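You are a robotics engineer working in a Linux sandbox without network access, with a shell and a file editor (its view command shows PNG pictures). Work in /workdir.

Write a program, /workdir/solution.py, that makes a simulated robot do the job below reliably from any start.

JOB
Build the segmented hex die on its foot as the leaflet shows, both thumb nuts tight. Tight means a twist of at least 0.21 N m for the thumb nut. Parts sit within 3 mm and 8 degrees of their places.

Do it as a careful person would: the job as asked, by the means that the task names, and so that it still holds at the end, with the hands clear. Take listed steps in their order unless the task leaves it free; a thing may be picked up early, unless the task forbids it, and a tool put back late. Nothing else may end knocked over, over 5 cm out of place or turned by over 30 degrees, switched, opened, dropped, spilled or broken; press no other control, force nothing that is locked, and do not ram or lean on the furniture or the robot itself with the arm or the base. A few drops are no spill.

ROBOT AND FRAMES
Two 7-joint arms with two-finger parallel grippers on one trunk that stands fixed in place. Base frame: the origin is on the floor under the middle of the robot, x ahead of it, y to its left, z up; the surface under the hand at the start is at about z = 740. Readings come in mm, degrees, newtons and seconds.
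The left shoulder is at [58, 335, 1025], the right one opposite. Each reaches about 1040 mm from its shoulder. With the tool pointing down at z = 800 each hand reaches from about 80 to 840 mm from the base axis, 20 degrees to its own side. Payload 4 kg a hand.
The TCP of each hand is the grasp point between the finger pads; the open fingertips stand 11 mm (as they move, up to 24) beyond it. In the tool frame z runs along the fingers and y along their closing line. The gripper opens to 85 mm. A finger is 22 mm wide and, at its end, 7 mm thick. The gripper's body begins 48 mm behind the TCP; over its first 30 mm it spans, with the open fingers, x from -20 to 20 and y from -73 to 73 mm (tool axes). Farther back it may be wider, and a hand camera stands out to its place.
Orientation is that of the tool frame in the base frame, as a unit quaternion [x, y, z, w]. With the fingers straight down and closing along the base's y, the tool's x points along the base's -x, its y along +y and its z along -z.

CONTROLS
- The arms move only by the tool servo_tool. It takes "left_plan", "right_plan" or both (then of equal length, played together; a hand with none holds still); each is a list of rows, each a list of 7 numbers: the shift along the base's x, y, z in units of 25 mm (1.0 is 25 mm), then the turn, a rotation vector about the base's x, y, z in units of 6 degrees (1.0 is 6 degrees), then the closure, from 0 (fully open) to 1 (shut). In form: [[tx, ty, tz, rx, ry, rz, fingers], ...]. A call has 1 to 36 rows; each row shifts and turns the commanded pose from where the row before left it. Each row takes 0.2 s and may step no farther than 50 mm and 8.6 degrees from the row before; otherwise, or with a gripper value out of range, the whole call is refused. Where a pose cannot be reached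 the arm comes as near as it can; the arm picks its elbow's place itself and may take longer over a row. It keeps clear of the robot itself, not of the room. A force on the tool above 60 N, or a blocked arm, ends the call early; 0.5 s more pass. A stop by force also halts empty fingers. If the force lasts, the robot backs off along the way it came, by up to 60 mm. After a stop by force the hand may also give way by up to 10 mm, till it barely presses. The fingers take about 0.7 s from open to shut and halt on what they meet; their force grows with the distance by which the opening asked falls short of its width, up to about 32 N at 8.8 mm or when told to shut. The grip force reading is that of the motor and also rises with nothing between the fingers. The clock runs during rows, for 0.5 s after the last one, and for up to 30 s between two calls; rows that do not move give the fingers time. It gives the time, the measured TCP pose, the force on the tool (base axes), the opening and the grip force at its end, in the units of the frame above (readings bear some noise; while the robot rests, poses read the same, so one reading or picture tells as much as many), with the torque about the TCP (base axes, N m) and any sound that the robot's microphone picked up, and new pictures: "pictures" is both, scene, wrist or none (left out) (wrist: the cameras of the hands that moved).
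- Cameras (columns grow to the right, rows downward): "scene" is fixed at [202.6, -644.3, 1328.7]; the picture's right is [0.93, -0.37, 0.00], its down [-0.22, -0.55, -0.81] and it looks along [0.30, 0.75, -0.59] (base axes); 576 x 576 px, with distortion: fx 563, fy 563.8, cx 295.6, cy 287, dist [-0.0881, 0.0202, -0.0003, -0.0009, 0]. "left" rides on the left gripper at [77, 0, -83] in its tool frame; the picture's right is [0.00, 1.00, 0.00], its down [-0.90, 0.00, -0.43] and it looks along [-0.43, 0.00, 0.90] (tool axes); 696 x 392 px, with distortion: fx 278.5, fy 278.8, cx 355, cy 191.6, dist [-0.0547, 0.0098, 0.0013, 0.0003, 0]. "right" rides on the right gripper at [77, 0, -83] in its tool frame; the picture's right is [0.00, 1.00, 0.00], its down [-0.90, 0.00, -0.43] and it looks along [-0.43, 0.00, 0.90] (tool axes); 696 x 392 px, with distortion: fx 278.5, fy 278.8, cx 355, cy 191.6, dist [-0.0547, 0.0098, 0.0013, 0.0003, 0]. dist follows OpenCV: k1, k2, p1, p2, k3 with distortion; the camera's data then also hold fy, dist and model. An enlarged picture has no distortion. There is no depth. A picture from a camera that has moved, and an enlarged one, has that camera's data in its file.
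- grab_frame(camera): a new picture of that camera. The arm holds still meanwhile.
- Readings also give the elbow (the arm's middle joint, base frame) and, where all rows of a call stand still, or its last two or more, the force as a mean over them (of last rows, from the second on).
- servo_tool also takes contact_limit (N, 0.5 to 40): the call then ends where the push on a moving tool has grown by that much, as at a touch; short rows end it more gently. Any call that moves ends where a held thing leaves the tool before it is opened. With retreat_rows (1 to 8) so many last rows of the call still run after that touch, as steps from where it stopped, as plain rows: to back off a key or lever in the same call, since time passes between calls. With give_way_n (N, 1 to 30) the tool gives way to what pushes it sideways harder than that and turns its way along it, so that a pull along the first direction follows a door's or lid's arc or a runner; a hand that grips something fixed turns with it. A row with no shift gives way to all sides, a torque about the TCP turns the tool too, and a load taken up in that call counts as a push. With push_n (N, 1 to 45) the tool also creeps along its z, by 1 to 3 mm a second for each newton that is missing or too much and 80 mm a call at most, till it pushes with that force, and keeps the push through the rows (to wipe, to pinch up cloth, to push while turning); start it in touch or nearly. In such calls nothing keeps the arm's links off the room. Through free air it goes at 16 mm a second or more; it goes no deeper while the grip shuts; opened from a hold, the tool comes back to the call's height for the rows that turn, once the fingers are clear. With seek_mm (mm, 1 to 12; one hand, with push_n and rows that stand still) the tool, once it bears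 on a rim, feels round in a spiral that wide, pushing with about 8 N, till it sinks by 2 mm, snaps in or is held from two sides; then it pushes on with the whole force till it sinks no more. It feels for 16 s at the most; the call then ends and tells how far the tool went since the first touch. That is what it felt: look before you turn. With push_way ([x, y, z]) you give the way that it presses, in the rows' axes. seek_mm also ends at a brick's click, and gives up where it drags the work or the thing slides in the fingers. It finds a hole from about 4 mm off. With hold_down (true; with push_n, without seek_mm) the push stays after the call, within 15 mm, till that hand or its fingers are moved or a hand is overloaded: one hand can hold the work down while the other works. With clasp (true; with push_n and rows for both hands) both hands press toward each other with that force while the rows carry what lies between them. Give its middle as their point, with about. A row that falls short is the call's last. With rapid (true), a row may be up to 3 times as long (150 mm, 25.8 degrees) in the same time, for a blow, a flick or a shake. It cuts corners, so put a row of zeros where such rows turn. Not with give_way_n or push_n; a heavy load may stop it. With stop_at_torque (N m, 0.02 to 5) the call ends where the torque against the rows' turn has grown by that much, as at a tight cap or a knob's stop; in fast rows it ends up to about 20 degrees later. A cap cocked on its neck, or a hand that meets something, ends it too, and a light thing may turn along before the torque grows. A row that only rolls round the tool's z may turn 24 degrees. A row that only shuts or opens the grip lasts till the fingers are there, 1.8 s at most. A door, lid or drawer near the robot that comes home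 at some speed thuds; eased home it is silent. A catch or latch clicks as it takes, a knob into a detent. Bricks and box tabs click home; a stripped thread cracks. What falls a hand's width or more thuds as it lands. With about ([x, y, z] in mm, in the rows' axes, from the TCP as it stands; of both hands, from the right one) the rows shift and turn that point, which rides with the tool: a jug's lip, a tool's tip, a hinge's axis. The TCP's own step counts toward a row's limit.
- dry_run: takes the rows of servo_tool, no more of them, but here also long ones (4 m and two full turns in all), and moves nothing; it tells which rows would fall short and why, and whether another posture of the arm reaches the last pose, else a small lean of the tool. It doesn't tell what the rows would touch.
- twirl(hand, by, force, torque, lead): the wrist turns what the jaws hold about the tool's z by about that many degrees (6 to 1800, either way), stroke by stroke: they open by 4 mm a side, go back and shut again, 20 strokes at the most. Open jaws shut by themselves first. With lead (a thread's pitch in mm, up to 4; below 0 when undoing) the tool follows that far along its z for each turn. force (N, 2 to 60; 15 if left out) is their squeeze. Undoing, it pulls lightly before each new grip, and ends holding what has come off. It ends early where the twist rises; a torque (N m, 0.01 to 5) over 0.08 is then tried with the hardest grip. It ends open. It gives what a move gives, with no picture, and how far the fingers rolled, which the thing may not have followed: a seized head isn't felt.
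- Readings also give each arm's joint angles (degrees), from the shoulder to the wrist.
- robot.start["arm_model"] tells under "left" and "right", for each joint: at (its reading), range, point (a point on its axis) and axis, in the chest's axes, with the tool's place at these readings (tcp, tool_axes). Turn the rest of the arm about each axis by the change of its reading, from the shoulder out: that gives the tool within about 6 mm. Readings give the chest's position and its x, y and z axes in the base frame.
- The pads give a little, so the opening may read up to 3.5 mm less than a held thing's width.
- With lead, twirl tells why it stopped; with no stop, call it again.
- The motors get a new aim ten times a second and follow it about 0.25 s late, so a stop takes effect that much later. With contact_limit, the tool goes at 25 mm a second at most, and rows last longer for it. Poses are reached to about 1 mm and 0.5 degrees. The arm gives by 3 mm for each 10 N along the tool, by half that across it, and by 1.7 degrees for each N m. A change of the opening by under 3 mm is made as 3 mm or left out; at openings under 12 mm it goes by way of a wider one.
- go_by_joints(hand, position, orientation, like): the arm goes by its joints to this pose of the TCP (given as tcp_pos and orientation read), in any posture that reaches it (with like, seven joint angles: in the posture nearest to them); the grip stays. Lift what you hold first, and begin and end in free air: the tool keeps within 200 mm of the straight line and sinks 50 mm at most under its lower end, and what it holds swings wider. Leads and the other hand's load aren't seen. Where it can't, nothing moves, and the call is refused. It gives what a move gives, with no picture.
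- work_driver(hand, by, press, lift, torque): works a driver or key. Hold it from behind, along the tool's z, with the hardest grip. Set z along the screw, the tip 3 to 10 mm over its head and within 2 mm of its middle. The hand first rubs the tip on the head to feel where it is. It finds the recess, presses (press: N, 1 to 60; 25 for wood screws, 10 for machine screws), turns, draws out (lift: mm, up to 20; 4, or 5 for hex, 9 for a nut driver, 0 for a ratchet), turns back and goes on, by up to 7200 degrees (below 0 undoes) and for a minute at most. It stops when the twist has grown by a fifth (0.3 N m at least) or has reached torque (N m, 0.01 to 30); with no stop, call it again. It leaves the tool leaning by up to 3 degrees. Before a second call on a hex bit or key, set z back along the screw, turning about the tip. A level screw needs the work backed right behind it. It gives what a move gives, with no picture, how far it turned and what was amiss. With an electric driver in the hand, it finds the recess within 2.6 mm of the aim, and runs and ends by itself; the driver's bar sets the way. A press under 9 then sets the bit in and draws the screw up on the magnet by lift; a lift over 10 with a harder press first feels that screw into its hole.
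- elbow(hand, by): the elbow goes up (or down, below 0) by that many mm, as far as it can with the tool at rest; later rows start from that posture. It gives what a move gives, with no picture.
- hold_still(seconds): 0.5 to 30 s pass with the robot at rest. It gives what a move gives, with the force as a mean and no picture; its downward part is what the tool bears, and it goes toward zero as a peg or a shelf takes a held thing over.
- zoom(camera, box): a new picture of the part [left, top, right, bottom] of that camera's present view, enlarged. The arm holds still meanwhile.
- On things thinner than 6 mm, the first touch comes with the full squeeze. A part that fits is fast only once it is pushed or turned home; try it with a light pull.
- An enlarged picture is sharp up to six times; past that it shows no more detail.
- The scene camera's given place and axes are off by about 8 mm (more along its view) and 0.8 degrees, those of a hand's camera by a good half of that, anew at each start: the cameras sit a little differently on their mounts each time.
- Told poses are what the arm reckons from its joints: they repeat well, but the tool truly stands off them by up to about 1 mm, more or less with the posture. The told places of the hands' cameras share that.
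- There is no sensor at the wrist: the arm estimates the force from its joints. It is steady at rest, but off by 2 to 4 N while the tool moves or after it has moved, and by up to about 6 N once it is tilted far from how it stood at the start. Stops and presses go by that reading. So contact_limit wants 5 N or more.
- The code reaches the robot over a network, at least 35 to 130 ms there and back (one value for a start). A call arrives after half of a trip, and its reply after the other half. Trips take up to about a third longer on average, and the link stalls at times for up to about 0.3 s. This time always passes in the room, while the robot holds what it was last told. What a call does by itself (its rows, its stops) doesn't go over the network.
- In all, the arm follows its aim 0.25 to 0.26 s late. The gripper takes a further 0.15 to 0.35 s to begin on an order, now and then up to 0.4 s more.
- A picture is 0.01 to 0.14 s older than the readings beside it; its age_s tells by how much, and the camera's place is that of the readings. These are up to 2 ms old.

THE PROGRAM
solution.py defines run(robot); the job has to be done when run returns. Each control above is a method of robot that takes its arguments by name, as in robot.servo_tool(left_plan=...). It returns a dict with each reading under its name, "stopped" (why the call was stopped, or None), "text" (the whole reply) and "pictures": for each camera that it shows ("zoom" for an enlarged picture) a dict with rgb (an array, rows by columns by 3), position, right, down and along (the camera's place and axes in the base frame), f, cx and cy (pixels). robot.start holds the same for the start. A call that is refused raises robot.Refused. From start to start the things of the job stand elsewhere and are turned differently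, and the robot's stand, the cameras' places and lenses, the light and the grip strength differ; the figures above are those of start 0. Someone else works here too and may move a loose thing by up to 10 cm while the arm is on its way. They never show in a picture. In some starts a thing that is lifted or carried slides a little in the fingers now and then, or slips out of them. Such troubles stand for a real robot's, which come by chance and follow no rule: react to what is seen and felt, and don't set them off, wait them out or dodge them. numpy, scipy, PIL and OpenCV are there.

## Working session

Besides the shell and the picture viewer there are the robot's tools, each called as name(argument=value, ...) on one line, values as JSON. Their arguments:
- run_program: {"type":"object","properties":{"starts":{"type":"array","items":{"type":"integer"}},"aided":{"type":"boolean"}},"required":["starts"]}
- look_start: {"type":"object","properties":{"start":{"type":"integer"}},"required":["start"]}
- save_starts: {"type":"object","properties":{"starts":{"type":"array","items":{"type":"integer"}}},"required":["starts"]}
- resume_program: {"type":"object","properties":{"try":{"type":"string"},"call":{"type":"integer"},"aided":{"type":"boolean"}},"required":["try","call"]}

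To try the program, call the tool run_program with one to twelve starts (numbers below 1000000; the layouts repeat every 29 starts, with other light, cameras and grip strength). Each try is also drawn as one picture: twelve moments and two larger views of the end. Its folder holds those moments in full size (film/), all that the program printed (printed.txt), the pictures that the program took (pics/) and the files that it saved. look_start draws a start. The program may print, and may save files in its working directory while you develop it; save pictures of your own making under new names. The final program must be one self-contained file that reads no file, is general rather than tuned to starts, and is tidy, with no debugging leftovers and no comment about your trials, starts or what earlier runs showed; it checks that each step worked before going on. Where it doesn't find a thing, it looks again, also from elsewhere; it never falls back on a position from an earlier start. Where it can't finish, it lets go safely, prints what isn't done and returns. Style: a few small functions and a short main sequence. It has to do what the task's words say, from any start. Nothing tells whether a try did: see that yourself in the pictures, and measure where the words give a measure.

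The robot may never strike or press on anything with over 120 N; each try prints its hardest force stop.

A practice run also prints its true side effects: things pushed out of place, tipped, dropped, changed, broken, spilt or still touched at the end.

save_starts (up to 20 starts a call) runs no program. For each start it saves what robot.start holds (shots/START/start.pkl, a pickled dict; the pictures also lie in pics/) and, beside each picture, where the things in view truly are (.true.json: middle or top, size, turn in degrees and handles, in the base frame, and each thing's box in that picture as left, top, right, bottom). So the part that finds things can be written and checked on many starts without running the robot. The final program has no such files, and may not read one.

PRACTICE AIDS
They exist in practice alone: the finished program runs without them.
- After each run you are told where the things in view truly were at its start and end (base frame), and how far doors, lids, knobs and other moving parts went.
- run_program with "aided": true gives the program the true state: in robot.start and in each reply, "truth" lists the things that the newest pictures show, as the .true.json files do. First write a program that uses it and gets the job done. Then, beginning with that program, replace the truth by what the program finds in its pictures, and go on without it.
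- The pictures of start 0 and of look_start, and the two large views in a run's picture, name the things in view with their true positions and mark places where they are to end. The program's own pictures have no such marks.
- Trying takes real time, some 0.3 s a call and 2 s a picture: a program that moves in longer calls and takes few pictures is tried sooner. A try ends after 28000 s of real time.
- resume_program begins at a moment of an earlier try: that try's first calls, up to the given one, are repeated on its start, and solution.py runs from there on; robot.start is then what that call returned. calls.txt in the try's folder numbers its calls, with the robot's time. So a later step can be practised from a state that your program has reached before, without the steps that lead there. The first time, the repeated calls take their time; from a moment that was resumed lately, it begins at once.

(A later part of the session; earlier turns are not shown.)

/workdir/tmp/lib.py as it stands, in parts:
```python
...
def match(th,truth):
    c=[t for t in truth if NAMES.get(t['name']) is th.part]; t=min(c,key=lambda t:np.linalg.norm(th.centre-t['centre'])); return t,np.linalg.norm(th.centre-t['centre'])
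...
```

run_program(starts=[0,1,2,4,5,6,8,13])

```text
start 0: the program ran to its end; ended at 1227 s after 621 calls; force stops 0; side effects: none; picture: runs/019_start0/film.png
truly, at the start (base frame, mm): carbide segment middle [522.0, -196.0, 770.0], turned 18.0 degrees; carbide segment middle [586.0, -105.0, 770.0], turned -34.0 degrees; carbide segment middle [574.0, -26.0, 770.0], turned -117.0 degrees; carbide segment middle [439.0, 34.0, 770.0], turned -95.0 degrees; carbide segment middle [398.0, -241.0, 758.0], turned -60.0 degrees; carbide segment middle [572.0, -258.0, 747.0], turned 2.0 degrees; stress ring middle [506.0, 358.0, 763.0], turned 152.0 degrees; hexagon setting bar middle [573.0, 158.0, 782.0], turned -147.0 degrees; face washer middle [407.0, 349.0, 756.0], turned 4.0 degrees; clamp plate middle [593.0, 260.0, 764.0], turned -90.0 degrees; thumb nut middle [431.0, -51.0, 760.0], turned 53.0 degrees; thumb nut middle [624.0, 30.0, 760.0], turned 46.0 degrees; die foot middle [505.0, 60.0, 794.0], turned -90.0 degrees; hex die board middle [505.0, 60.0, 750.0], turned -90.0 degrees; hex die leaflet middle [793.0, 10.0, 873.0], turned -86.0 degrees
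truly, at the end (base frame, mm): carbide segment middle [520.0, 51.0, 786.0], turned -30.0 degrees; carbide segment middle [506.0, 43.0, 786.0], turned -90.0 degrees; carbide segment middle [520.0, 69.0, 786.0], turned 30.0 degrees; carbide segment middle [491.0, 69.0, 786.0], turned 150.0 degrees; carbide segment middle [506.0, 77.0, 786.0], turned 89.0 degrees; carbide segment middle [490.0, 52.0, 786.0], turned -151.0 degrees; stress ring middle [506.0, 60.0, 789.0], turned 115.0 degrees; hexagon setting bar middle [506.0, 60.0, 806.0], turned -150.0 degrees; face washer middle [506.0, 60.0, 808.0], turned -12.0 degrees; clamp plate middle [505.0, 61.0, 818.0], turned -91.0 degrees; thumb nut middle [506.0, 110.0, 830.0], turned 41.0 degrees; thumb nut middle [505.0, 10.0, 830.0], turned 7.0 degrees; cloth middle [626.0, -620.0, 761.0], its own corners [[536.0, -705.0, 750.0], [536.0, -599.0, 747.0], [704.0, -615.0, 741.0], [638.0, -723.0, 746.0]], 23% lying open
Trying again: the segment has left the fingers.
The die is built and both thumb nuts are tight.
end real 3239 cpu 89 calls 621 mem 303

start 1: the program ran to its end; ended at 1274 s after 592 calls; force stops 0; side effects: none; picture: runs/019_start1/film.png
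truly, at the start (base frame, mm): carbide segment middle [250.0, -302.0, 747.0], turned -72.0 degrees; carbide segment middle [335.0, 102.0, 770.0], turned 162.0 degrees; carbide segment middle [296.0, -17.0, 770.0], turned 83.0 degrees; carbide segment middle [566.0, -41.0, 747.0], turned -54.0 degrees; carbide segment middle [283.0, -210.0, 770.0], turned -90.0 degrees; carbide segment middle [513.0, -247.0, 770.0], turned 48.0 degrees; stress ring middle [409.0, 238.0, 765.0], turned -176.0 degrees; hexagon setting bar middle [319.0, 47.0, 782.0], turned 69.0 degrees; face washer middle [301.0, -107.0, 756.0], turned 97.0 degrees; clamp plate middle [493.0, 160.0, 764.0], turned -90.0 degrees; thumb nut middle [265.0, 96.0, 750.0], turned 62.0 degrees; thumb nut middle [513.0, 5.0, 760.0], turned 151.0 degrees; die foot middle [405.0, -40.0, 794.0], turned -90.0 degrees; hex die board middle [405.0, -40.0, 750.0], turned -90.0 degrees; hex die leaflet middle [684.0, -71.0, 873.0], turned -86.0 degrees
truly, at the end (base frame, mm): carbide segment middle [390.0, -48.0, 786.0], turned -151.0 degrees; carbide segment middle [390.0, -31.0, 786.0], turned 150.0 degrees; carbide segment middle [420.0, -31.0, 786.0], turned 30.0 degrees; carbide segment middle [405.0, -22.0, 786.0], turned 89.0 degrees; carbide segment middle [420.0, -49.0, 786.0], turned -29.0 degrees; carbide segment middle [405.0, -57.0, 786.0], turned -90.0 degrees; stress ring middle [405.0, -40.0, 789.0], turned 151.0 degrees; hexagon setting bar middle [405.0, -40.0, 806.0], turned 90.0 degrees; face washer middle [405.0, -40.0, 808.0], turned 82.0 degrees; clamp plate middle [404.0, -40.0, 818.0], turned -90.0 degrees; thumb nut middle [404.0, -90.0, 830.0], turned -41.0 degrees; thumb nut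 middle [405.0, 10.0, 830.0], turned 110.0 degrees; cloth middle [526.0, -720.0, 761.0], its own corners [[436.0, -805.0, 750.0], [436.0, -699.0, 747.0], [604.0, -715.0, 741.0], [538.0, -823.0, 746.0]], 23% lying open
The die is built and both thumb nuts are tight.
end real 3261 cpu 82 calls 588 mem 302

start 2: the program ran to its end; ended at 1314 s after 595 calls; force stops 0; side effects: none; picture: runs/019_start2/film.png
truly, at the start (base frame, mm): carbide segment middle [599.0, -119.0, 770.0], turned 62.0 degrees; carbide segment middle [436.0, -48.0, 770.0], turned 92.0 degrees; carbide segment middle [478.0, -156.0, 770.0], turned 84.0 degrees; carbide segment middle [396.0, -184.0, 770.0], turned -146.0 degrees; carbide segment middle [619.0, -190.0, 770.0], turned -126.0 degrees; carbide segment middle [626.0, 60.0, 770.0], turned 167.0 degrees; stress ring middle [388.0, 122.0, 765.0], turned -46.0 degrees; hexagon setting bar middle [436.0, 20.0, 782.0], turned -106.0 degrees; face washer middle [390.0, 279.0, 756.0], turned 142.0 degrees; clamp plate middle [593.0, 210.0, 764.0], turned -90.0 degrees; thumb nut middle [489.0, 173.0, 760.0], turned 50.0 degrees; thumb nut middle [364.0, 194.0, 752.0], turned -21.0 degrees; die foot middle [505.0, 10.0, 794.0], turned -90.0 degrees; hex die board middle [505.0, 10.0, 750.0], turned -90.0 degrees; hex die leaflet middle [766.0, 22.0, 873.0], turned -92.0 degrees
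truly, at the end (base frame, mm): carbide segment middle [490.0, 18.0, 786.0], turned 150.0 degrees; carbide segment middle [520.0, 19.0, 786.0], turned 30.0 degrees; carbide segment middle [520.0, 2.0, 786.0], turned -30.0 degrees; carbide segment middle [490.0, 1.0, 786.0], turned -150.0 degrees; carbide segment middle [505.0, 28.0, 786.0], turned 90.0 degrees; carbide segment middle [505.0, -7.0, 786.0], turned -90.0 degrees; stress ring middle [505.0, 11.0, 789.0], turned -47.0 degrees; hexagon setting bar middle [505.0, 11.0, 806.0], turned -90.0 degrees; face washer middle [505.0, 11.0, 808.0], turned 137.0 degrees; clamp plate middle [505.0, 11.0, 818.0], turned -90.0 degrees; thumb nut middle [505.0, 61.0, 830.0], turned 29.0 degrees; thumb nut middle [504.0, -39.0, 830.0], turned 33.0 degrees; cloth middle [626.0, -670.0, 761.0], its own corners [[536.0, -755.0, 750.0], [536.0, -649.0, 747.0], [704.0, -664.0, 741.0], [638.0, -773.0, 746.0]], 23% lying open
The die is built and both thumb nuts are tight.
end real 3229 cpu 149 calls 595 mem 315

start 4: the program ran to its end; ended at 1500 s after 616 calls; force stops 0; side effects: none; picture: runs/019_start4/film.png
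truly, at the start (base frame, mm): carbide segment middle [565.0, 109.0, 770.0], turned 80.0 degrees; carbide segment middle [475.0, -50.0, 770.0], turned -98.0 degrees; carbide segment middle [539.0, -127.0, 770.0], turned 69.0 degrees; carbide segment middle [484.0, -262.0, 748.0], turned -160.0 degrees; carbide segment middle [460.0, -86.0, 770.0], turned 101.0 degrees; carbide segment middle [541.0, 22.0, 770.0], turned -94.0 degrees; stress ring middle [338.0, 111.0, 765.0], turned 115.0 degrees; hexagon setting bar middle [551.0, -43.0, 782.0], turned 98.0 degrees; face washer middle [427.0, 331.0, 756.0], turned 132.0 degrees; clamp plate middle [543.0, 260.0, 764.0], turned -90.0 degrees; thumb nut middle [329.0, 1.0, 760.0], turned -150.0 degrees; thumb nut middle [309.0, 269.0, 754.0], turned 88.0 degrees; die foot middle [455.0, 60.0, 794.0], turned -90.0 degrees; hex die leaflet middle [757.0, 8.0, 873.0], turned -97.0 degrees; hex die board middle [455.0, 60.0, 750.0], turned -90.0 degrees
truly, at the end (base frame, mm): carbide segment middle [470.0, 52.0, 786.0], turned -31.0 degrees; carbide segment middle [455.0, 43.0, 786.0], turned -90.0 degrees; carbide segment middle [456.0, 78.0, 786.0], turned 89.0 degrees; carbide segment middle [440.0, 52.0, 786.0], turned -150.0 degrees; carbide segment middle [470.0, 69.0, 786.0], turned 30.0 degrees; carbide segment middle [441.0, 70.0, 786.0], turned 150.0 degrees; stress ring middle [455.0, 61.0, 789.0], turned 130.0 degrees; hexagon setting bar middle [456.0, 61.0, 806.0], turned 90.0 degrees; face washer middle [455.0, 60.0, 808.0], turned 119.0 degrees; clamp plate middle [455.0, 61.0, 818.0], turned -90.0 degrees; thumb nut middle [455.0, 111.0, 830.0], turned -145.0 degrees; thumb nut middle [309.0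, 269.0, 754.0], turned 88.0 degrees; cloth middle [576.0, -620.0, 761.0], its own corners [[486.0, -705.0, 750.0], [486.0, -599.0, 747.0], [654.0, -615.0, 741.0], [588.0, -723.0, 746.0]], 23% lying open
Trying again: the segment has turned in the fingers.
Trying again: the right hand was stopped: out of reach.
Trying again: the right hand was stopped: out of reach.
Trying again: the right hand was stopped: out of reach.
Trying again: the right hand was stopped: out of reach.
Trying again: the right hand was stopped: out of reach.
Trying again: the right hand was stopped: out of reach.
Trying again: the right hand was stopped: out of reach.
Trying again: the right hand was stopped: out of reach.
Trying again: the right hand was stopped: out of reach.
Trying again: the right hand was stopped: out of reach.
Trying again: the right hand was stopped: out of reach.
Trying again: the right hand was stopped: out of reach.
Not done: thumb nut.
end real 2969 cpu 98 calls 616 mem 303

start 5: the program ran to its end; ended at 1255 s after 593 calls; force stops 0; side effects: none; picture: runs/019_start5/film.png
truly, at the start (base frame, mm): carbide segment middle [466.0, -75.0, 770.0], turned 142.0 degrees; carbide segment middle [584.0, -365.0, 770.0], turned -23.0 degrees; carbide segment middle [646.0, -293.0, 770.0], turned 152.0 degrees; carbide segment middle [464.0, -221.0, 770.0], turned -49.0 degrees; carbide segment middle [616.0, -406.0, 747.0], turned -5.0 degrees; carbide segment middle [563.0, -211.0, 770.0], turned 72.0 degrees; stress ring middle [411.0, 110.0, 761.0], turned -130.0 degrees; hexagon setting bar middle [389.0, -257.0, 750.0], turned -93.0 degrees; face washer middle [496.0, 186.0, 756.0], turned -3.0 degrees; clamp plate middle [643.0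, 110.0, 764.0], turned -90.0 degrees; thumb nut middle [694.0, -256.0, 752.0], turned 94.0 degrees; thumb nut middle [661.0, -46.0, 760.0], turned -57.0 degrees; die foot middle [555.0, -90.0, 794.0], turned -90.0 degrees; hex die board middle [555.0, -90.0, 750.0], turned -90.0 degrees
truly, at the end (base frame, mm): carbide segment middle [570.0, -81.0, 786.0], turned 30.0 degrees; carbide segment middle [556.0, -73.0, 786.0], turned 90.0 degrees; carbide segment middle [555.0, -107.0, 786.0], turned -91.0 degrees; carbide segment middle [570.0, -99.0, 786.0], turned -30.0 degrees; carbide segment middle [540.0, -81.0, 786.0], turned 150.0 degrees; stress ring middle [555.0, -90.0, 789.0], turned 169.0 degrees; hexagon setting bar middle [555.0, -90.0, 806.0], turned 30.0 degrees; face washer middle [555.0, -90.0, 808.0], turned -21.0 degrees; clamp plate middle [555.0, -90.0, 818.0], turned -90.0 degrees; thumb nut middle [555.0, -140.0, 830.0], turned -180.0 degrees; thumb nut middle [555.0, -40.0, 830.0], turned -89.0 degrees
The die is built and both thumb nuts are tight.
end real 3118 cpu 81 calls 593 mem 302

start 6: the program ran to its end; ended at 1405 s after 614 calls; force stops 0; side effects: hexdie nut2 on the floor; picture: runs/019_start6/film.png
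truly, at the start (base frame, mm): carbide segment middle [424.0, -213.0, 770.0], turned 95.0 degrees; carbide segment middle [562.0, -172.0, 770.0], turned -162.0 degrees; carbide segment middle [343.0, 49.0, 770.0], turned 82.0 degrees; carbide segment middle [352.0, 143.0, 770.0], turned 92.0 degrees; carbide segment middle [549.0, 46.0, 770.0], turned -113.0 degrees; carbide segment middle [457.0, -59.0, 770.0], turned -97.0 degrees; stress ring middle [380.0, 195.0, 765.0], turned -90.0 degrees; hexagon setting bar middle [353.0, -164.0, 782.0], turned -110.0 degrees; face washer middle [351.0, 357.0, 754.0], turned -124.0 degrees; clamp plate middle [543.0, 260.0, 764.0], turned -90.0 degrees; thumb nut middle [381.0, -3.0, 760.0], turned -15.0 degrees; thumb nut middle [415.0, 360.0, 750.0], turned 10.0 degrees; die foot middle [455.0, 60.0, 794.0], turned -90.0 degrees; hex die board middle [455.0, 60.0, 750.0], turned -90.0 degrees; hex die leaflet middle [742.0, 160.0, 873.0], turned -88.0 degrees
truly, at the end (base frame, mm): carbide segment middle [470.0, 69.0, 786.0], turned 30.0 degrees; carbide segment middle [440.0, 69.0, 786.0], turned 149.0 degrees; stress ring middle [455.0, 60.0, 789.0], turned -96.0 degrees; hexagon setting bar middle [455.0, 60.0, 806.0], turned -91.0 degrees; face washer middle [455.0, 60.0, 808.0], turned -151.0 degrees; clamp plate middle [455.0, 61.0, 818.0], turned -90.0 degrees; thumb nut middle [455.0, 110.0, 830.0], turned -30.0 degrees; thumb nut middle [1024.0, -324.0, 14.0], turned 141.0 degrees; cloth middle [576.0, -620.0, 761.0], its own corners [[486.0, -705.0, 750.0], [486.0, -599.0, 747.0], [654.0, -615.0, 741.0], [588.0, -723.0, 746.0]], 23% lying open
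Trying again: the segment has left the fingers.
Trying again: the segment had to be pushed.
Trying again: the thumb nut has left the fingers.
Trying again: no thumb nut is to be seen.
Trying again: no thumb nut is to be seen.
Not done: thumb nut.
end real 3048 cpu 113 calls 614 mem 315

start 8: the program ran to its end; ended at 1073 s after 632 calls; force stops 0; side effects: none; picture: runs/019_start8/film.png
truly, at the start (base frame, mm): carbide segment middle [536.0, -39.0, 770.0], turned 159.0 degrees; carbide segment middle [533.0, -131.0, 770.0], turned 14.0 degrees; carbide segment middle [616.0, -148.0, 748.0], turned -115.0 degrees; carbide segment middle [609.0, -244.0, 747.0], turned 89.0 degrees; carbide segment middle [330.0, -131.0, 770.0], turned -8.0 degrees; carbide segment middle [502.0, -183.0, 770.0], turned -21.0 degrees; stress ring middle [339.0, 17.0, 765.0], turned 83.0 degrees; hexagon setting bar middle [544.0, -191.0, 782.0], turned 163.0 degrees; face washer middle [419.0, 74.0, 756.0], turned -28.0 degrees; clamp plate middle [543.0, 110.0, 764.0], turned -90.0 degrees; thumb nut middle [356.0, 216.0, 754.0], turned -1.0 degrees; thumb nut middle [291.0, 79.0, 748.0], turned -82.0 degrees; die foot middle [455.0, -90.0, 794.0], turned -90.0 degrees; hex die leaflet middle [733.0, -171.0, 873.0], turned -91.0 degrees; hex die board middle [455.0, -90.0, 750.0], turned -90.0 degrees
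truly, at the end (base frame, mm): carbide segment middle [470.0, -100.0, 786.0], turned -33.0 degrees; carbide segment middle [439.0, -82.0, 786.0], turned 154.0 degrees; carbide segment middle [545.0, -10.0, 770.0], turned 90.0 degrees; carbide segment middle [455.0, -81.0, 786.0], turned 163.0 degrees; carbide segment middle [472.0, -82.0, 787.0], turned 26.0 degrees; carbide segment middle [454.0, -107.0, 786.0], turned -92.0 degrees; stress ring middle [339.0, 17.0, 765.0], turned 83.0 degrees; hexagon setting bar middle [544.0, -191.0, 782.0], turned 163.0 degrees; face washer middle [419.0, 74.0, 756.0], turned -28.0 degrees; clamp plate middle [543.0, 110.0, 764.0], turned -90.0 degrees; thumb nut middle [356.0, 216.0, 754.0], turned -1.0 degrees; thumb nut middle [291.0, 79.0, 748.0], turned -82.0 degrees; cloth middle [576.0, -770.0, 761.0], its own corners [[486.0, -855.0, 750.0], [486.0, -749.0, 747.0], [654.0, -764.0, 741.0], [588.0, -873.0, 746.0]], 23% lying open
Trying again: the segment has left the fingers.
Trying again: the segment does not go into its place.
Trying again: the segment does not go into its place.
Trying again: the segment does not go into its place.
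Trying again: the segment has turned in the fingers.
Trying again: the segment has left the fingers.
Trying again: the left hand was stopped: out of reach.
Trying again: the left hand finds no clear way.
Trying again: the left hand finds no clear way.
Trying again: the left hand finds no clear way.
Trying again: the left hand finds no clear way.
Trying again: the left hand finds no clear way.
Trying again: the segment does not go into its place.
Trying again: the segment does not go into its place.
Not done: segment, segment, stress ring, hex bar, washer, clamp plate, thumb nut, thumb nut.
end real 2638 cpu 124 calls 568 mem 309

start 13: the program ran to its end; ended at 1160 s after 549 calls; force stops 0; side effects: none; picture: runs/019_start13/film.png
truly, at the start (base frame, mm): carbide segment middle [574.0, -81.0, 770.0], turned 174.0 degrees; carbide segment middle [556.0, -257.0, 770.0], turned 32.0 degrees; carbide segment middle [402.0, -189.0, 770.0], turned -179.0 degrees; carbide segment middle [358.0, -341.0, 758.0], turned -30.0 degrees; carbide segment middle [490.0, -270.0, 770.0], turned -59.0 degrees; carbide segment middle [538.0, -105.0, 770.0], turned -156.0 degrees; stress ring middle [380.0, 95.0, 765.0], turned -90.0 degrees; hexagon setting bar middle [409.0, -279.0, 782.0], turned -60.0 degrees; face washer middle [452.0, 133.0, 756.0], turned 96.0 degrees; clamp plate middle [543.0, 160.0, 764.0], turned -90.0 degrees; thumb nut middle [565.0, -209.0, 760.0], turned -38.0 degrees; thumb nut middle [333.0, -20.0, 760.0], turned -138.0 degrees; die foot middle [455.0, -40.0, 794.0], turned -90.0 degrees; hex die board middle [455.0, -40.0, 750.0], turned -90.0 degrees; hex die leaflet middle [749.0, 59.0, 873.0], turned -87.0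 degrees
truly, at the end (base frame, mm): carbide segment middle [440.0, -31.0, 786.0], turned 149.0 degrees; carbide segment middle [456.0, -23.0, 786.0], turned 89.0 degrees; carbide segment middle [470.0, -49.0, 786.0], turned -31.0 degrees; carbide segment middle [455.0, -57.0, 786.0], turned -91.0 degrees; carbide segment middle [470.0, -31.0, 786.0], turned 29.0 degrees; stress ring middle [456.0, -40.0, 789.0], turned -92.0 degrees; hexagon setting bar middle [455.0, -40.0, 806.0], turned -31.0 degrees; face washer middle [455.0, -40.0, 808.0], turned 80.0 degrees; clamp plate middle [455.0, -40.0, 818.0], turned -91.0 degrees; thumb nut middle [455.0, -90.0, 830.0], turned -34.0 degrees; thumb nut middle [456.0, 10.0, 830.0], turned -150.0 degrees; cloth middle [576.0, -720.0, 761.0], its own corners [[486.0, -805.0, 750.0], [486.0, -699.0, 747.0], [654.0, -714.0, 741.0], [588.0, -823.0, 746.0]], 23% lying open
The die is built and both thumb nuts are tight.
end real 3133 cpu 75 calls 549 mem 296
```

```bash
cd /workdir && grep -n -A14 -B40 "thumb nut has left" runs/019_start6/notes.txt | grep -v stroke | cut -c1-220 | tail -45; grep -n "HEARD" runs/019_start*/notes.txt | cut -c1-200
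```

```text
128-[378] foot [-0.32 -0.62  0.02] 0.10 (209.37 0.64)
129-[380] lowered washer [0.49 0.07 0.62] tips 29.11
130-[387] sits 8 washer 0.55 [ 0.24 -0.08  0.59] 1.16
131-[387] == step 9 advance clock 840.70 real 1877 cpu 79
132-[391] close clamp plate 0.57 [542.3  259.44 764.21] [-0. -0. -1.] (left 0.28 () False)
133-[394] last look (296.01 0.54) [-0.04 -0.42  0.01]
134-[397] gripped 44.00 44.00 [ 0.13 -0.12 -0.55] 0.00 39.80
135-[399] load 0.62 [ 0.06 -0.02 -0.44] [0.55 0.19 0.03] (403.75 348.74 345.80 350.90)
136-[404] load 0.60 [-0.11 -0.11  0.24] [ 0.06 -0.18  0.09] (376.56 322.39 325.93 325.97)
137-[404] foot [-0.1  -0.56  0.01] 0.04 (127.55 0.46)
138-[406] lowered clamp plate [0.44 0.46 0.42] tips 38.38
139-[413] sits 9 clamp plate 0.67 [0.34 0.14 0.22] 0.47
140-[413] == step 10 advance clock 884.60 real 1982 cpu 81
141-[417] close thumb nut 0.59 [379.94  -3.36 759.48] [ 0.  0. -1.] (left 0.24 () False)
142-[421] last look (62.80 0.48) [0.06 0.25 0.07]
143-[424] gripped 28.00 27.40 [-0.01  0.3  -0.12] 0.00 39.60
144-[426] load 0.60 [-0.35 -0.12 -0.48] [ 0.28 -1.09  0.05] (98.16 85.85 85.32 85.50)
145-[431] load 0.63 [-0.23  0.02  0.41] [-0.18  0.27  0.03] (104.37 89.31 90.11 90.24)
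146-[431] foot [-0.28 -0.1  -0.02] 0.13 (47.73 0.45)
147-[433] lowered thumb nut [ 0.09 -0.08  7.39] tips 58.72
155-[476] SITS NOT 10 thumb nut 0.60 [0.09 0.09 0.79] 1.18
156-[476] == step 10 advance clock 1012.00 real 2403 cpu 83
161-[506] sits 10 thumb nut 0.59 [0.43 0.03 0.35] 0.66
162-[506] == step 11 advance clock 1079.80 real 2571 cpu 84
163-[510] close thumb nut 0.60 [414.13 360.03 749.43] [-0.35 -0.07 -0.93] (left 1.55 () False)
164-[513] last look (78.17 0.55) [-0.21 -0.03  0.11]
165-[516] gripped 28.00 27.40 [ 0.22  0.15 -0.27] 20.98 39.80
166-[518] load 0.61 [ 0.61  0.04 -0.77] [ 0.47 -0.75  0.03] (99.77 86.61 86.89 86.61)
167-[520] HEARD (heard: thud)
168:[520] TROUBLE the thumb nut has left the fingers
169-[520] == step 11 recover clock 1102.40 real 2613 cpu 84
170-[521] HEARD (heard: thud, thud)
171-[525] around [414.29 359.49 760.48] ()
172-[525] == step 11 advance clock 1112.20 real 2630 cpu 85
173-[544] survey ()
174-[563] survey ((nut 0.89 [234  95 750]))
175-[567] gone thumb nut [234.43  95.13 750.01]
176-[571] around [234.43  95.13 760.48] ()
177-[571] TROUBLE no thumb nut is to be seen
178-[571] == step 11 recover clock 1262.20 real 2841 cpu 99
179-[575] around [234.16  95.35 760.48] ()
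180-[575] == step 11 advance clock 1269.70 real 2851 cpu 100
181-[594] survey ()
182-[613] survey ()
runs/019_start6/notes.txt:8:[79] HEARD (heard: thud)
runs/019_start6/notes.txt:167:[520] HEARD (heard: thud)
runs/019_start6/notes.txt:170:[521] HEARD (heard: thud, thud)
runs/019_start8/notes.txt:58:[215] HEARD (heard: thud)
```

View /workdir/runs/019_start6/film.png

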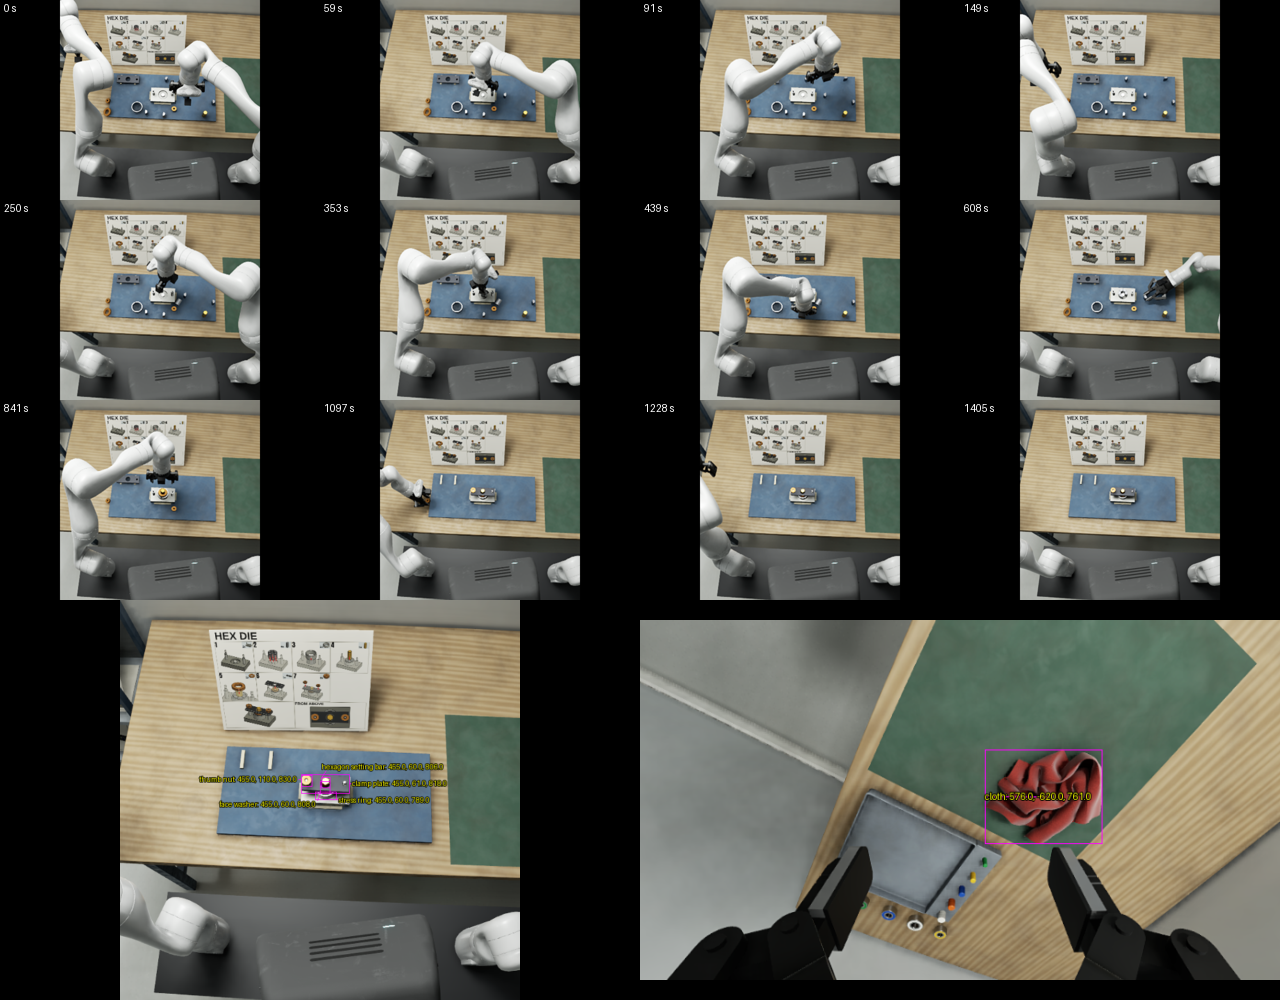

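```bash
cd /workdir && awk '$1>=510 && $1<=522' runs/019_start6/trace.txt | cut -c1-260; echo; sed -n 1,22p runs/019_start6/notes.txt | cut -c1-250; awk '$1>=72 && $1<=82' runs/019_start6/trace.txt | cut -c1-260; ls runs/019_start6 | head -20; sed -n 515,523p runs/019_start6/calls.txt | cut -c1-400
```

```text
511 go_by_joints l rows1 d[0 0 0] c0.00 {'position': [414.99080524663856, 368.8785323550153, 817.3691258168]} -> [414.5, 368.4, 816.9] F[1.2, 1.3, 0.0] gap84.8 
512 servo_tool l rows1 d[0. 0. 0.] c0.58 {} -> [414.8, 368.2, 817.0] F[1.2, 0.9, 0.4] gap35.3 
514 servo_tool l rows1 d[ -0.21  -0.03 -15.  ] c0.58 {} -> [414.7, 369.1, 801.7] F[2.5, -0.3, 0.7] gap35.3 
515 servo_tool l rows8 d[  0.   0. -30.] c0.58 {'contact_limit': 10} -> [415.0, 368.9, 772.1] F[1.5, 0.4, 0.8] gap35.3 
516 servo_tool l rows1 d[0. 0. 0.] c1.00 {} -> [415.0, 369.0, 772.1] F[1.3, 0.6, 0.7] gap28.0 
517 servo_tool l rows6 d[ 0.  0. 45.] c1.00 {} -> [414.4, 369.0, 817.0] F[1.5, -0.7, -2.0] gap28.0 
519 servo_tool l rows2 d[ 0.    0.   34.63] c1.00 {} -> [414.4, 368.8, 852.0] F[0.4, 0.8, -2.3] gap28.0 
520 servo_tool l rows2 d[ 0.  0. 35.] c1.00 {} -> [415.2, 368.6, 886.5] F[1.1, 0.8, -0.2] gap0.0 stopped in row 2 (left hand): the held thing left the tool; the commanded pose is now the measured one
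521 go_by_joints l rows1 d[0 0 0] c0.00 {'position': [415.09847264060113, 359.6998347368537, 965.8832192447005]} -> [414.8, 359.6, 966.5] F[1.6, -0.1, -1.1] gap0.0 
522 servo_tool l rows1 d[0. 0. 0.] c0.00 {} -> [414.7, 359.6, 966.3] F[1.6, 0.1, -1.2] gap84.8 

[43] leaflet 0.84 [720.63 158.23 874.92]
[64] survey ((ate 0.64 [542 260 766]) (ing 0.64 [380 195 764]) (her 0.71 [351 357 754]) (nut 0.67 [381  -3 762]) (nut 0.67 [415 360 751]) (her 0.42 [455  60 774]) (bar 0.59 [ 353 -163  781]) (ent 0.62 [351 143 769]) (ent 0.56 [343  49 772]) (ent 0.61
[64] == step 0 advance clock 187.70 real 457 cpu 49
[68] close segment 0.59 [ 560.69 -171.72  769.48] [-0.  0. -1.] (right 0.29 () False)
[71] last look (72.23 0.66) [ 0.07  0.22 -0.01]
[74] gripped 13.70 13.60 [ 0.19 -0.42 -0.27] 0.00 39.50
[76] load 0.77 [ 0.09 -0.16 -0.17] [ 0.11 -0.33 -1.23] (94.36 80.51 80.88 80.56)
[79] HEARD (heard: thud)
[79] TROUBLE the segment has left the fingers
[79] == step 0 recover clock 240.80 real 569 cpu 50
[84] SITS NOT 0 segment 0.09 [ 0.29  0.01 -0.72] 3.82
[88] around [499.21 -22.93 760.48] ((nut 0.66 [380  -3 759]) (ent 0.69 [421 -26 759]) (ent 0.62 [456 -59 769]) (ent 0.56 [548  46 769]))
[88] == step 0 advance clock 257.10 real 609 cpu 55
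[92] close segment 0.62 [455.94 -59.35 769.48] [-0.  0. -1.] (right 0.28 () False)
[95] last look (82.99 0.72) [0.51 0.3  0.05]
[98] gripped 13.70 13.60 [ 0.05  0.29 -0.67] 0.00 39.10
[100] load 0.73 [-0.32 -0.16  3.3 ] [0.34 0.23 1.07] (83.47 71.43 71.83 -3.88)
[105] load 0.69 [-0.32  0.03  0.34] [-0.05 -0.21 -0.11] (73.29 -7.78 -5.66 -7.52)
[105] foot [-0.07 -0.06 -0.  ] 0.02 (561.56 0.63)
[109] lowered segment [ 0.    0.24 -1.15] tips 25.62
[117] sits 0 segment 0.71 [ 0.48 -0.16 -0.63] 0.45
[117] == step 1 advance clock 306.90 real 722 cpu 56
72 servo_tool r rows1 d[  0.07   0.22 -15.  ] c0.75 {} -> [560.9, -171.6, 837.7] F[-0.5, 0.1, 0.2] gap21.3 
73 servo_tool r rows8 d[  0.  -0. -30.] c0.75 {'contact_limit': 10} -> [561.0, -171.8, 806.9] F[-0.5, -0.9, -0.6] gap21.3 
74 servo_tool r rows1 d[0. 0. 0.] c1.00 {} -> [561.0, -171.9, 807.2] F[-0.5, -0.8, -0.3] gap13.7 
75 servo_tool r rows6 d[ 0.  0. 45.] c1.00 {} -> [560.6, -171.5, 852.2] F[-0.4, -0.3, -1.1] gap13.7 
77 servo_tool r rows2 d[ 0.    0.   34.73] c1.00 {} -> [560.8, -171.6, 886.7] F[-0.3, -0.4, -0.5] gap13.7 
78 servo_tool r rows2 d[ 0.  0. 35.] c1.00 {} -> [560.6, -171.9, 922.2] F[0.4, -1.3, -1.2] gap13.7 
79 go_by_joints r rows1 d[0 0 0] c0.00 {'position': [454.9397662215196, 39.70540234411514, 922.2]} -> [499.3, -23.0, 922.1] F[-2.7, 3.5, -0.3] gap0.0 stopped (right hand): the held thing left the tool; the commanded pose is now the measured one
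80 go_by_joints r rows1 d[0 0 0] c0.00 {'position': [454.1712333115992, 42.574336086732295, 935.4832192447005]} -> [454.2, 42.6, 935.0] F[-0.5, 0.0, -0.9] gap0.0 
81 servo_tool r rows1 d[0. 0. 0.] c0.00 {} -> [454.1, 42.6, 935.8] F[-0.2, -0.4, -0.8] gap85.1 
calls.txt
d0071_lastlook.jpg
d0076_load.jpg
d0084_SITSNOT.jpg
d0095_lastlook.jpg
d0100_load.jpg
d0105_foot.jpg
d0105_load.jpg
d0117_sits.jpg
d0125_lastlook.jpg
d0130_load.jpg
d0135_foot.jpg
d0135_load.jpg
d0146_sits.jpg
d0153_lastlook.jpg
d0158_load.jpg
d0162_foot.jpg
d0162_load.jpg
d0173_sits.jpg
d0180_lastlook.jpg
515 1096.8 s servo_tool
516 1098.0 s servo_tool
517 1099.8 s servo_tool
518 1099.9 s zoom
519 1101.2 s servo_tool
520 1102.4 s servo_tool
521 1104.5 s go_by_joints
522 1106.3 s servo_tool
523 1106.5 s zoom
```

```bash
cd /workdir && grep -n -B6 -A6 "has left" runs/019_start0/notes.txt | cut -c1-220;  grep -v "foot \[" runs/019_start8/notes.txt | cut -c1-200 | sed -n 1,140p
```

```text
6-[74] gripped 13.60 13.60 [ 0.12 -0.41 -1.17] 0.00 31.80
7-[76] load 0.76 [ 0.64 -0.11 -0.67] [-0.04  0.03  0.36] (91.28 79.24 48.22 79.30)
8-[81] load 0.78 [-0.15  0.14  3.42] [-0.22  1.6   0.22] (92.48 79.49 79.56 77.81)
9-[81] foot [ 0.09 -0.    0.04] 0.05 (735.62 0.72)
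10-[83] load 0.78 [-0.13 -0.01  0.23] [-0.03 -0.02  0.15] (92.15 78.66 78.40 -0.65)
11-[83] foot [ 0.29 -0.11  0.01] 0.05 (789.13 0.76)
12:[85] TROUBLE the segment has left the fingers
13-[85] == step 0 recover clock 223.60 real 593 cpu 55
14-[91] SITS NOT 0 segment 0.13 [ 2.24  0.03 15.73] 3.92
15-[95] around [505.1   39.9  760.98] ((nut 0.72 [430 -51 760]) (bar 0.77 [573 159 782]) (ent 0.64 [574 -26 770]) (ent 0.59 [505  57 783]) (ent 0.58 [439  35 770]) (nut 0.69 [624  30 760]))
16-[95] == step 0 advance clock 241.80 real 640 cpu 59
17-[99] close segment 0.76 [504.29  56.7  782.81] [-1.  0.  0.] (right 12.39 ([-0. -0. -1.] [-1.  0.  0.]) False)
18-[102] last look (61.49 0.76) [-0.14  0.06  0.07]
[43] leaflet 0.80 [ 712.46 -173.45  871.39]
[64] survey ((ate 0.56 [542 112 765]) (ing 0.48 [339  19 765]) (nut 0.52 [290  81 748]) (ent 0.62 [ 609 -242  747]) (bar 0.56 [ 543 -189  782]) (ent 0.63 [ 501 -182  770]) (ent 0.63 [ 329 -131  770]) 
[64] == step 0 advance clock 169.90 real 463 cpu 53
[68] close segment 0.57 [ 501.75 -182.1   770.18] [ 0.  0. -1.] (right 0.55 () False)
[72] last look (73.20 0.67) [ 0.65  0.25 -0.08]
[75] gripped 13.70 13.60 [-0.34  0.23 -0.77] 0.00 37.00
[77] load 0.75 [-0.06  0.02 -0.06] [-0.34 -0.16  0.24] (91.51 61.91 78.56 78.69)
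[82] load 0.65 [ 0.3  -0.07 -0.63] [ 0.15 -0.38  0.26] (72.19 57.50 42.31 62.26)
[86] lowered segment [0.08 0.19 0.61] tips 23.03
[94] sits 0 segment 0.72 [-0.49  0.23  0.12] 0.33
[94] == step 1 advance clock 253.00 real 656 cpu 55
[98] close segment 0.73 [ 329.83 -130.6   770.18] [ 0.  0. -1.] (right 1.17 () False)
[101] last look (74.22 0.67) [-0.03  0.39 -0.01]
[104] gripped 13.70 13.60 [-0.15 -0.   -0.27] 0.00 36.30
[106] load 0.75 [-0.08  0.09  0.43] [-0.34 -0.03 -0.01] (90.03 78.20 78.27 63.73)
[110] load 0.67 [-0.04  0.03  0.12] [ 0.01 -0.11 -0.09] (75.35 67.16 62.61 63.10)
[114] lowered segment [ 0.06 -0.1  -0.48] tips 23.63
[121] sits 1 segment 0.69 [-0.13 -0.19 -0.55] 0.15
[121] sits 0 segment 0.66 [-0.63 -0.07 -0.33] 0.24
[121] == step 2 advance clock 297.20 real 767 cpu 56
[125] close segment 0.57 [ 532.77 -130.11  770.18] [ 0.  0. -1.] (right 0.79 () False)
[128] last look (82.37 0.72) [0.   0.03 0.05]
[131] gripped 13.70 13.60 [-0.12 -0.31 -0.17] 0.00 37.20
[133] load 0.77 [-0.29 -0.3   0.45] [ 0.61 -0.44  0.56] (90.64 77.41 77.39 54.75)
[137] load 0.71 [ 0.13  0.   -0.18] [-0.09  0.18 -0.23] (80.71 -0.73 -0.32 -0.62)
[141] lowered segment [ 0.5   0.06 -0.38] tips 23.53
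[148] sits 2 segment 0.62 [ 0.52  0.49 -0.91] 0.62
[148] sits 0 segment 0.66 [-0.41  0.14 -0.55] 0.68
[148] sits 1 segment 0.65 [ 0.2   0.06 -0.83] 1.09
[148] == step 3 advance clock 352.10 real 909 cpu 58
[152] close segment 0.71 [534.94 -37.94 770.18] [ 0.  0. -1.] (right 0.97 () False)
[155] last look (68.30 0.64) [ 0.24  0.35 -0.04]
[158] gripped 13.70 13.60 [-0.13 -0.19 -0.57] 0.00 37.00
[160] load 0.72 [0.12 0.11 0.14] [-0.99 -0.02  0.  ] (82.29 71.70 71.64 68.19)
[164] load 0.75 [ 0.15  0.16 -0.35] [-0.04 -0.2  -0.37] (86.94 73.87 6.39 6.20)
[168] lowered segment [-0.2  -0.15  4.9 ] tips 27.93
[171] dropped in 0.00
[177] sits 3 segment 0.60 [-0.24 -0.26 -0.28] 0.23
[177] sits 0 segment 0.54 [-0.67 -0.27 -0.08] 2.60
[177] sits 1 segment 0.68 [ 0.29 -0.4  -0.11] 0.51
[177] sits 2 segment 0.68 [0.4  0.32 0.18] 0.48
[177] == step 4 advance clock 403.50 real 1033 cpu 59
[181] close segment 0.64 [ 609.27 -242.49  746.91] [ 1.   -0.09  0.  ] (right 15.51 ([-0. -0. -1.] [ 1.    0.09 -0.  ]) True)
[184] last look (95.52 0.70) [-0.28 -0.15 -0.04]
[188] gripped 23.60 23.70 [ 0.1  -0.06 -0.58] 20.00 36.90
[190] load 0.66 [ 0.23 -2.04  4.34] [-20.2   -1.22   8.15] (-16.74 78.48 78.49 77.24)
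[196] load 0.83 [ 1.19 -0.12 -1.23] [ 0.62  1.48 -0.23] (127.06 86.59 108.24 108.19)
[197] landed [ 0.42 -0.23 -1.14] [ 490.88 -228.9   770.18] 71.06 [-0. -0. -1.]
[199] == step 4 advance clock 450.10 real 1122 cpu 61
[204] close segment 0.58 [ 491.23 -229.46  770.18] [ 0.  0. -1.] (right 0.33 () False)
[207] last look (92.89 0.78) [ 0.1  -0.15  0.09]
[210] gripped 13.70 13.60 [-0.03  0.56 -0.27] 0.00 37.20
[212] load 0.79 [ 0.36  0.22 -0.28] [-1.12 -0.35 -0.2 ] (93.96 81.61 81.76 81.67)
[215] HEARD (heard: thud)
[215] TROUBLE the segment has left the fingers
[215] == step 4 recover clock 476.10 real 1173 cpu 62
[220] SITS NOT 4 segment 0.17 [-0.53 -0.21  6.96] 4.48
[220] sits 0 segment 0.59 [-0.42 -0.11  0.11] 1.77
[220] sits 1 segment 0.65 [ 1.57 -1.32  0.22] 2.77
[220] sits 2 segment 0.50 [-0.84 -0.99  0.48] 2.45
[220] sits 3 segment 0.59 [ 0.31 -1.28  0.62] 2.87
[224] around [456.5  -75.5  761.18] ((ing 0.64 [337  18 765]) (bar 0.71 [ 543 -190  782]))
[224] == step 4 advance clock 492.70 real 1207 cpu 67
[228] close segment 0.74 [ 615.3  -147.16  748.78] [-0.49  0.87 -0.  ] (right 15.85 ([-0.49  0.87 -0.  ] [-0.49  0.87 -0.  ]) False)
[231] last look (69.12 0.63) [ 0.01  0.03 -0.05]
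[234] gripped 16.30 17.90 [0.33 0.07 0.34] 5.00 36.40
[236] load 0.80 [-0.75 -0.36  2.97] [-22.69  -0.09  -2.56] (-19.13 68.74 68.79 68.73)
[241] load 0.65 [ 0.52 -0.04 -0.75] [0.02 0.19 0.15] (58.15 26.54 31.10 31.23)
[242] landed [ 0.19 -0.13 -1.79] [ 544.95 -248.72  761.95] 22.50 [-0.49  0.87 -0.  ]
[244] == step 4 advance clock 528.00 real 1279 cpu 69
[250] close segment 0.65 [ 544.74 -248.25  760.66] [-0.5   0.87 -0.  ] (right 13.41 ([-0. -0. -1.] [-0.5   0.87 -0.  ]) True)
[253] last look (87.89 0.72) [-0.02 -0.17 -0.2 ]
[257] gripped 13.70 17.90 [ 0.92  0.04 -0.42] 15.00 37.20
[259] load 0.81 [-0.1   0.06 -3.1 ] [29.42 -0.33 -7.57] (-22.12 74.42 59.86 74.64)
[263] load 0.75 [ 0.32 -0.03 -0.25] [-0.23  0.73  0.43] (77.14 64.72 64.69 64.47)
[264] landed [0.03 0.13 0.35] [ 563.02 -268.66  770.18] 75.40 [-0. -0. -1.]
[266] == step 4 advance clock 572.10 real 1377 cpu 71
[271] close segment 0.63 [ 563.08 -268.43  770.18] [-0. -0. -1.] (right 0.36 () False)
[274] last look (74.73 0.68) [ 0.1   0.17 -0.05]
[277] gripped 13.70 13.60 [ 0.48  0.46 -0.47] 0.00 36.40
[279] load 0.78 [-0.19 -0.12  0.41] [ 0.51  0.07 -0.2 ] (93.25 71.19 70.05 71.25)
[283] load 0.74 [ 0.14 -0.23 -0.68] [ 0.65 -0.63  0.16] (87.15 60.87 46.63 72.69)
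[285] lowered segment [ 0.89  2.73 43.67] tips 66.63
[287] load 0.62 [ 0.45 -1.02 -1.13] [ 3.5   0.3  -0.17] (68.77 17.44 8.10 8.18)
[289] load 0.64 [-0.23 -0.11  0.4 ] [ 0.53 -0.04  0.31] (72.38 21.98 23.26 42.38)
[291] lowered segment [ 0.35  4.05 28.79] tips 51.03
[293] load 0.66 [-0.03 -0.07 -0.02] [ 0.15 -0.1   0.04] (75.66 42.81 43.10 42.97)
[295] lowered segment [ 0.12  3.91 27.99] tips 50.23
[296] TROUBLE the segment does not go into its place
[296] == step 4 recover clock 611.40 real 1455 cpu 73
[297] load 0.67 [ 0.02 -0.   -0.06] [-0.01 -0.09  0.16] (76.51 45.95 45.04 45.14)
[302] load 0.69 [-0.06  0.11  0.21] [-0.28  0.08  0.03] (80.89 49.19 48.62 48.72)
[303] landed [0.21 0.12 0.39] [454.    30.97 770.18] 5.35 [-0. -0. -1.]
[305] == step 4 advance clock 622.20 real 1489 cpu 74
[310] close segment 0.57 [454.37  31.52 770.18] [-0. -0. -1.] (right 0.29 () False)
[313] last look (91.63 0.77) [ 0.25 -0.1   0.02]
[316] gripped 13.70 13.60 [-0.22 -0.06 -0.77] 0.00 36.90
[318] load 0.79 [ 0.18 -0.23  0.32] [ 0.31 -0.37 -0.39] (91.59 20.66 17.83 13.05)
[323] load 0.72 [ 0.03  0.09 -0.32] [-0.12 -0.17 -0.31] (78.98 -2.56 -2.24 -2.38)
[325] lowered segment [ 0.31  4.26 27.26] tips 50.33
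[327] load 0.72 [ 0.12 -0.09 -0.17] [0.1  0.02 0.16] (80.01 0.09 0.51 66.46)
[329] lowered segment [ 0.1   4.34 27.71] tips 50.63
[331] load 0.76 [-0.05 -0.01  0.06] [ 0.05 -0.    0.06] (86.10 -3.70 -3.80 -3.79)
[333] lowered segment [ 0.54  3.9  27.93] tips 50.83
[334] TROUBLE the segment does not go into its place
[334] == step 4 recover clock 661.00 real 1601 cpu 76
[335] load 0.73 [ 0.04 -0.02 -0.06] [-0.04  0.01  0.03] (81.49 -2.80 1.00 68.99)
[339] load 0.76 [-0.26  0.01  0.75] [0.01 0.46 0.02] (87.92 73.92 73.95 62.37)
[340] landed [ 0.18 -0.12  0.07] [562.41 -88.66 770.18] 0.60 [-0. -0. -1.]
[342] == step 4 advance clock 671.00 real 1631 cpu 76
[347] close segment 0.65 [562.12 -88.71 770.18] [ 0. -0. -1.] (right 0.33 () False)
[350] last look (92.63 0.78) [-0.29  0.09 -0.01]
[353] gripped 13.70 13.60 [-0.43  0.47 -0.77] 0.00 36.80
[355] load 0.80 [-0.1  -0.23  0.08] [ 0.85 -0.41  0.24] (96.83 81.34 73.36 71.69)
[359] load 0.74 [ 0.4  -0.13 -0.67] [ 0.23 -0.1  -0.1 ] (86.89 51.92 57.82 52.03)
[361] lowered segment [ 0.12  4.39 27.64] tips 50.03
[363] load 0.75 [-0.02  0.01  0.01] [ 0.04 -0.03  0.08] (87.96 76.45 73.84 27.51)
[365] lowered segment [-0.3   3.13 28.44] tips 50.83
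[367] load 0.74 [-0.01  0.01  0.04] [ 0.    0.03 -0.05] (86.73 73.03 53.79 27.00)
[369] lowered segment [ 0.24  3.83 27.79] tips 50.23
[370] TROUBLE the segment does not go into its place
[370] == step 4 recover clock 708.00 real 1740 cpu 78
[371] load 0.74 [ 0.02 -0.01 -0.06] [ 0.01 -0.05  0.06] (86.74 71.95 75.49 72.09)
[376] load 0.75 [0.33 0.39 3.11] [-1.35 -2.74 -0.57] (85.15 73.81 74.18 68.65)
[376] TROUBLE the segment has turned in the fingers
[376] == step 4 recover clock 713.20 real 1761 cpu 79
[377] load 0.10 [-11.66  -0.06   2.48] [ -0.06 -25.53   0.09] (-18.81 -17.53 -23.35 -19.42)
[378] TROUBLE the segment has left the fingers
[378] == step 4 recover clock 714.50 real 1766 cpu 79
[384] SITS NOT 4 segment 0.16 [ 0.38  1.9  13.72] 10.15
[384] sits 0 segment 0.60 [-0.43  0.48 -0.33] 0.20
[384] SITS NOT 1 segment 0.65 [ 2.44 -0.73 -0.07] 4.69
[384] sits 2 segment 0.51 [-2.18  0.35 -0.44] 5.41
[384] sits 3 segment 0.52 [ 1.96 -1.14 -0.91] 6.58
[384] == step 1 advance clock 725.10 real 1794 cpu 81
[384] close segment 0.65 [471.8  -81.06 786.11] [ 0.05 -0.01 -1.  ] (right 13.57 ([-0. -0. -1.] [ 0.05 -0.01 -1.  ]) True)
[387] last look (53.68 0.60) [ 0.03 -0.33  0.  ]
[391] gripped 13.20 13.60 [ 0.28 -0.42  0.12] 24.39 36.40
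[393] load 0.74 [ 0.17 -0.61 -0.13] [ 2.23 -0.34 -0.09] (85.95 64.05 56.75 59.57)
[397] load 0.83 [-0.05 -0.11  0.25] [0.35 0.29 0.32] (100.58 85.98 85.86 85.88)
```

```bash
cd /workdir && cat > tmp/slides.py <<'EOF'
import re,sys,glob
for f in sorted(sum((glob.glob(f'/workdir/runs/{a}*/notes.txt') for a in sys.argv[1:]),[])):
    part=None;n=0;out=[]
    for l in open(f):
        m=re.match(r'\[(\d+)\] close (\D+) ',l)
        if m: part=m[2]
        if ' gripped ' in l: n+=1; k=0
        m=re.match(r'\[(\d+)\] load (\S+) \[(.*?)\] \[(.*?)\]',l)
        if m:
            k+=1; d=[float(x) for x in m[3].split()]; r=[float(x) for x in m[4].split()]
            if max(map(abs,d))>1.6 or max(map(abs,r))>4: out.append(f'   lift{n} {part} look{k} call{m[1]} share{m[2]} {d} {r}')
        if 'has left' in l: out.append(f'   lift{n} {part} LEFT after look{k} {l.split()[0]}')
    print(f.split('/')[-2],n,'lifts'); print('\n'.join(out))
EOF
python tmp/slides.py 019 009 008
```

```text
019_start0 15 lifts
   lift1 segment look2 call81 share0.78 [-0.15, 0.14, 3.42] [-0.22, 1.6, 0.22]
   lift1 segment LEFT after look3 [85]
   lift8 segment look1 call275 share0.53 [-0.61, -1.8, 2.52] [-19.18, -0.3, 7.14]
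   lift10 stress ring look2 call332 share0.79 [-0.86, -0.0, 2.73] [0.16, -0.1, -0.1]
   lift11 hex bar look2 call359 share0.78 [0.33, 0.07, 1.79] [-0.24, 0.12, 0.04]
019_start1 14 lifts

019_start13 12 lifts

019_start2 13 lifts
   lift3 segment look1 call132 share0.72 [2.08, -0.36, -0.04] [0.79, -0.65, -0.25]
   lift6 segment look1 call256 share0.68 [2.1, -0.16, -0.71] [0.02, -0.93, -0.6]
019_start4 12 lifts
   lift6 segment look1 call220 share0.47 [-2.95, -0.79, 9.34] [-24.22, 8.31, -20.24]
   lift6 segment look2 call222 share0.69 [3.54, 0.61, -7.85] [-0.39, -6.02, -0.8]
   lift6 segment look3 call223 share0.83 [1.5, 0.05, -2.95] [0.03, -0.89, 0.05]
019_start5 15 lifts
   lift6 segment look1 call216 share0.66 [0.29, -2.37, 2.05] [-20.22, -0.79, 8.74]
019_start6 14 lifts
   lift1 segment LEFT after look1 [79]
   lift2 segment look1 call100 share0.73 [-0.32, -0.16, 3.3] [0.34, 0.23, 1.07]
   lift14 thumb nut LEFT after look1 [520]
019_start8 16 lifts
   lift5 segment look1 call190 share0.66 [0.23, -2.04, 4.34] [-20.2, -1.22, 8.15]
   lift6 segment LEFT after look1 [215]
   lift7 segment look1 call236 share0.80 [-0.75, -0.36, 2.97] [-22.69, -0.09, -2.56]
   lift8 segment look1 call259 share0.81 [-0.1, 0.06, -3.1] [29.42, -0.33, -7.57]
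   lift11 segment look6 call376 share0.75 [0.33, 0.39, 3.11] [-1.35, -2.74, -0.57]
   lift11 segment look7 call377 share0.10 [-11.66, -0.06, 2.48] [-0.06, -25.53, 0.09]
   lift11 segment LEFT after look7 [378]
   lift14 segment look1 call463 share0.48 [-0.63, -1.07, 3.85] [-20.28, 1.38, 6.31]
   lift14 segment look2 call470 share0.73 [1.64, -0.9, -2.75] [2.61, -0.72, 1.44]
```

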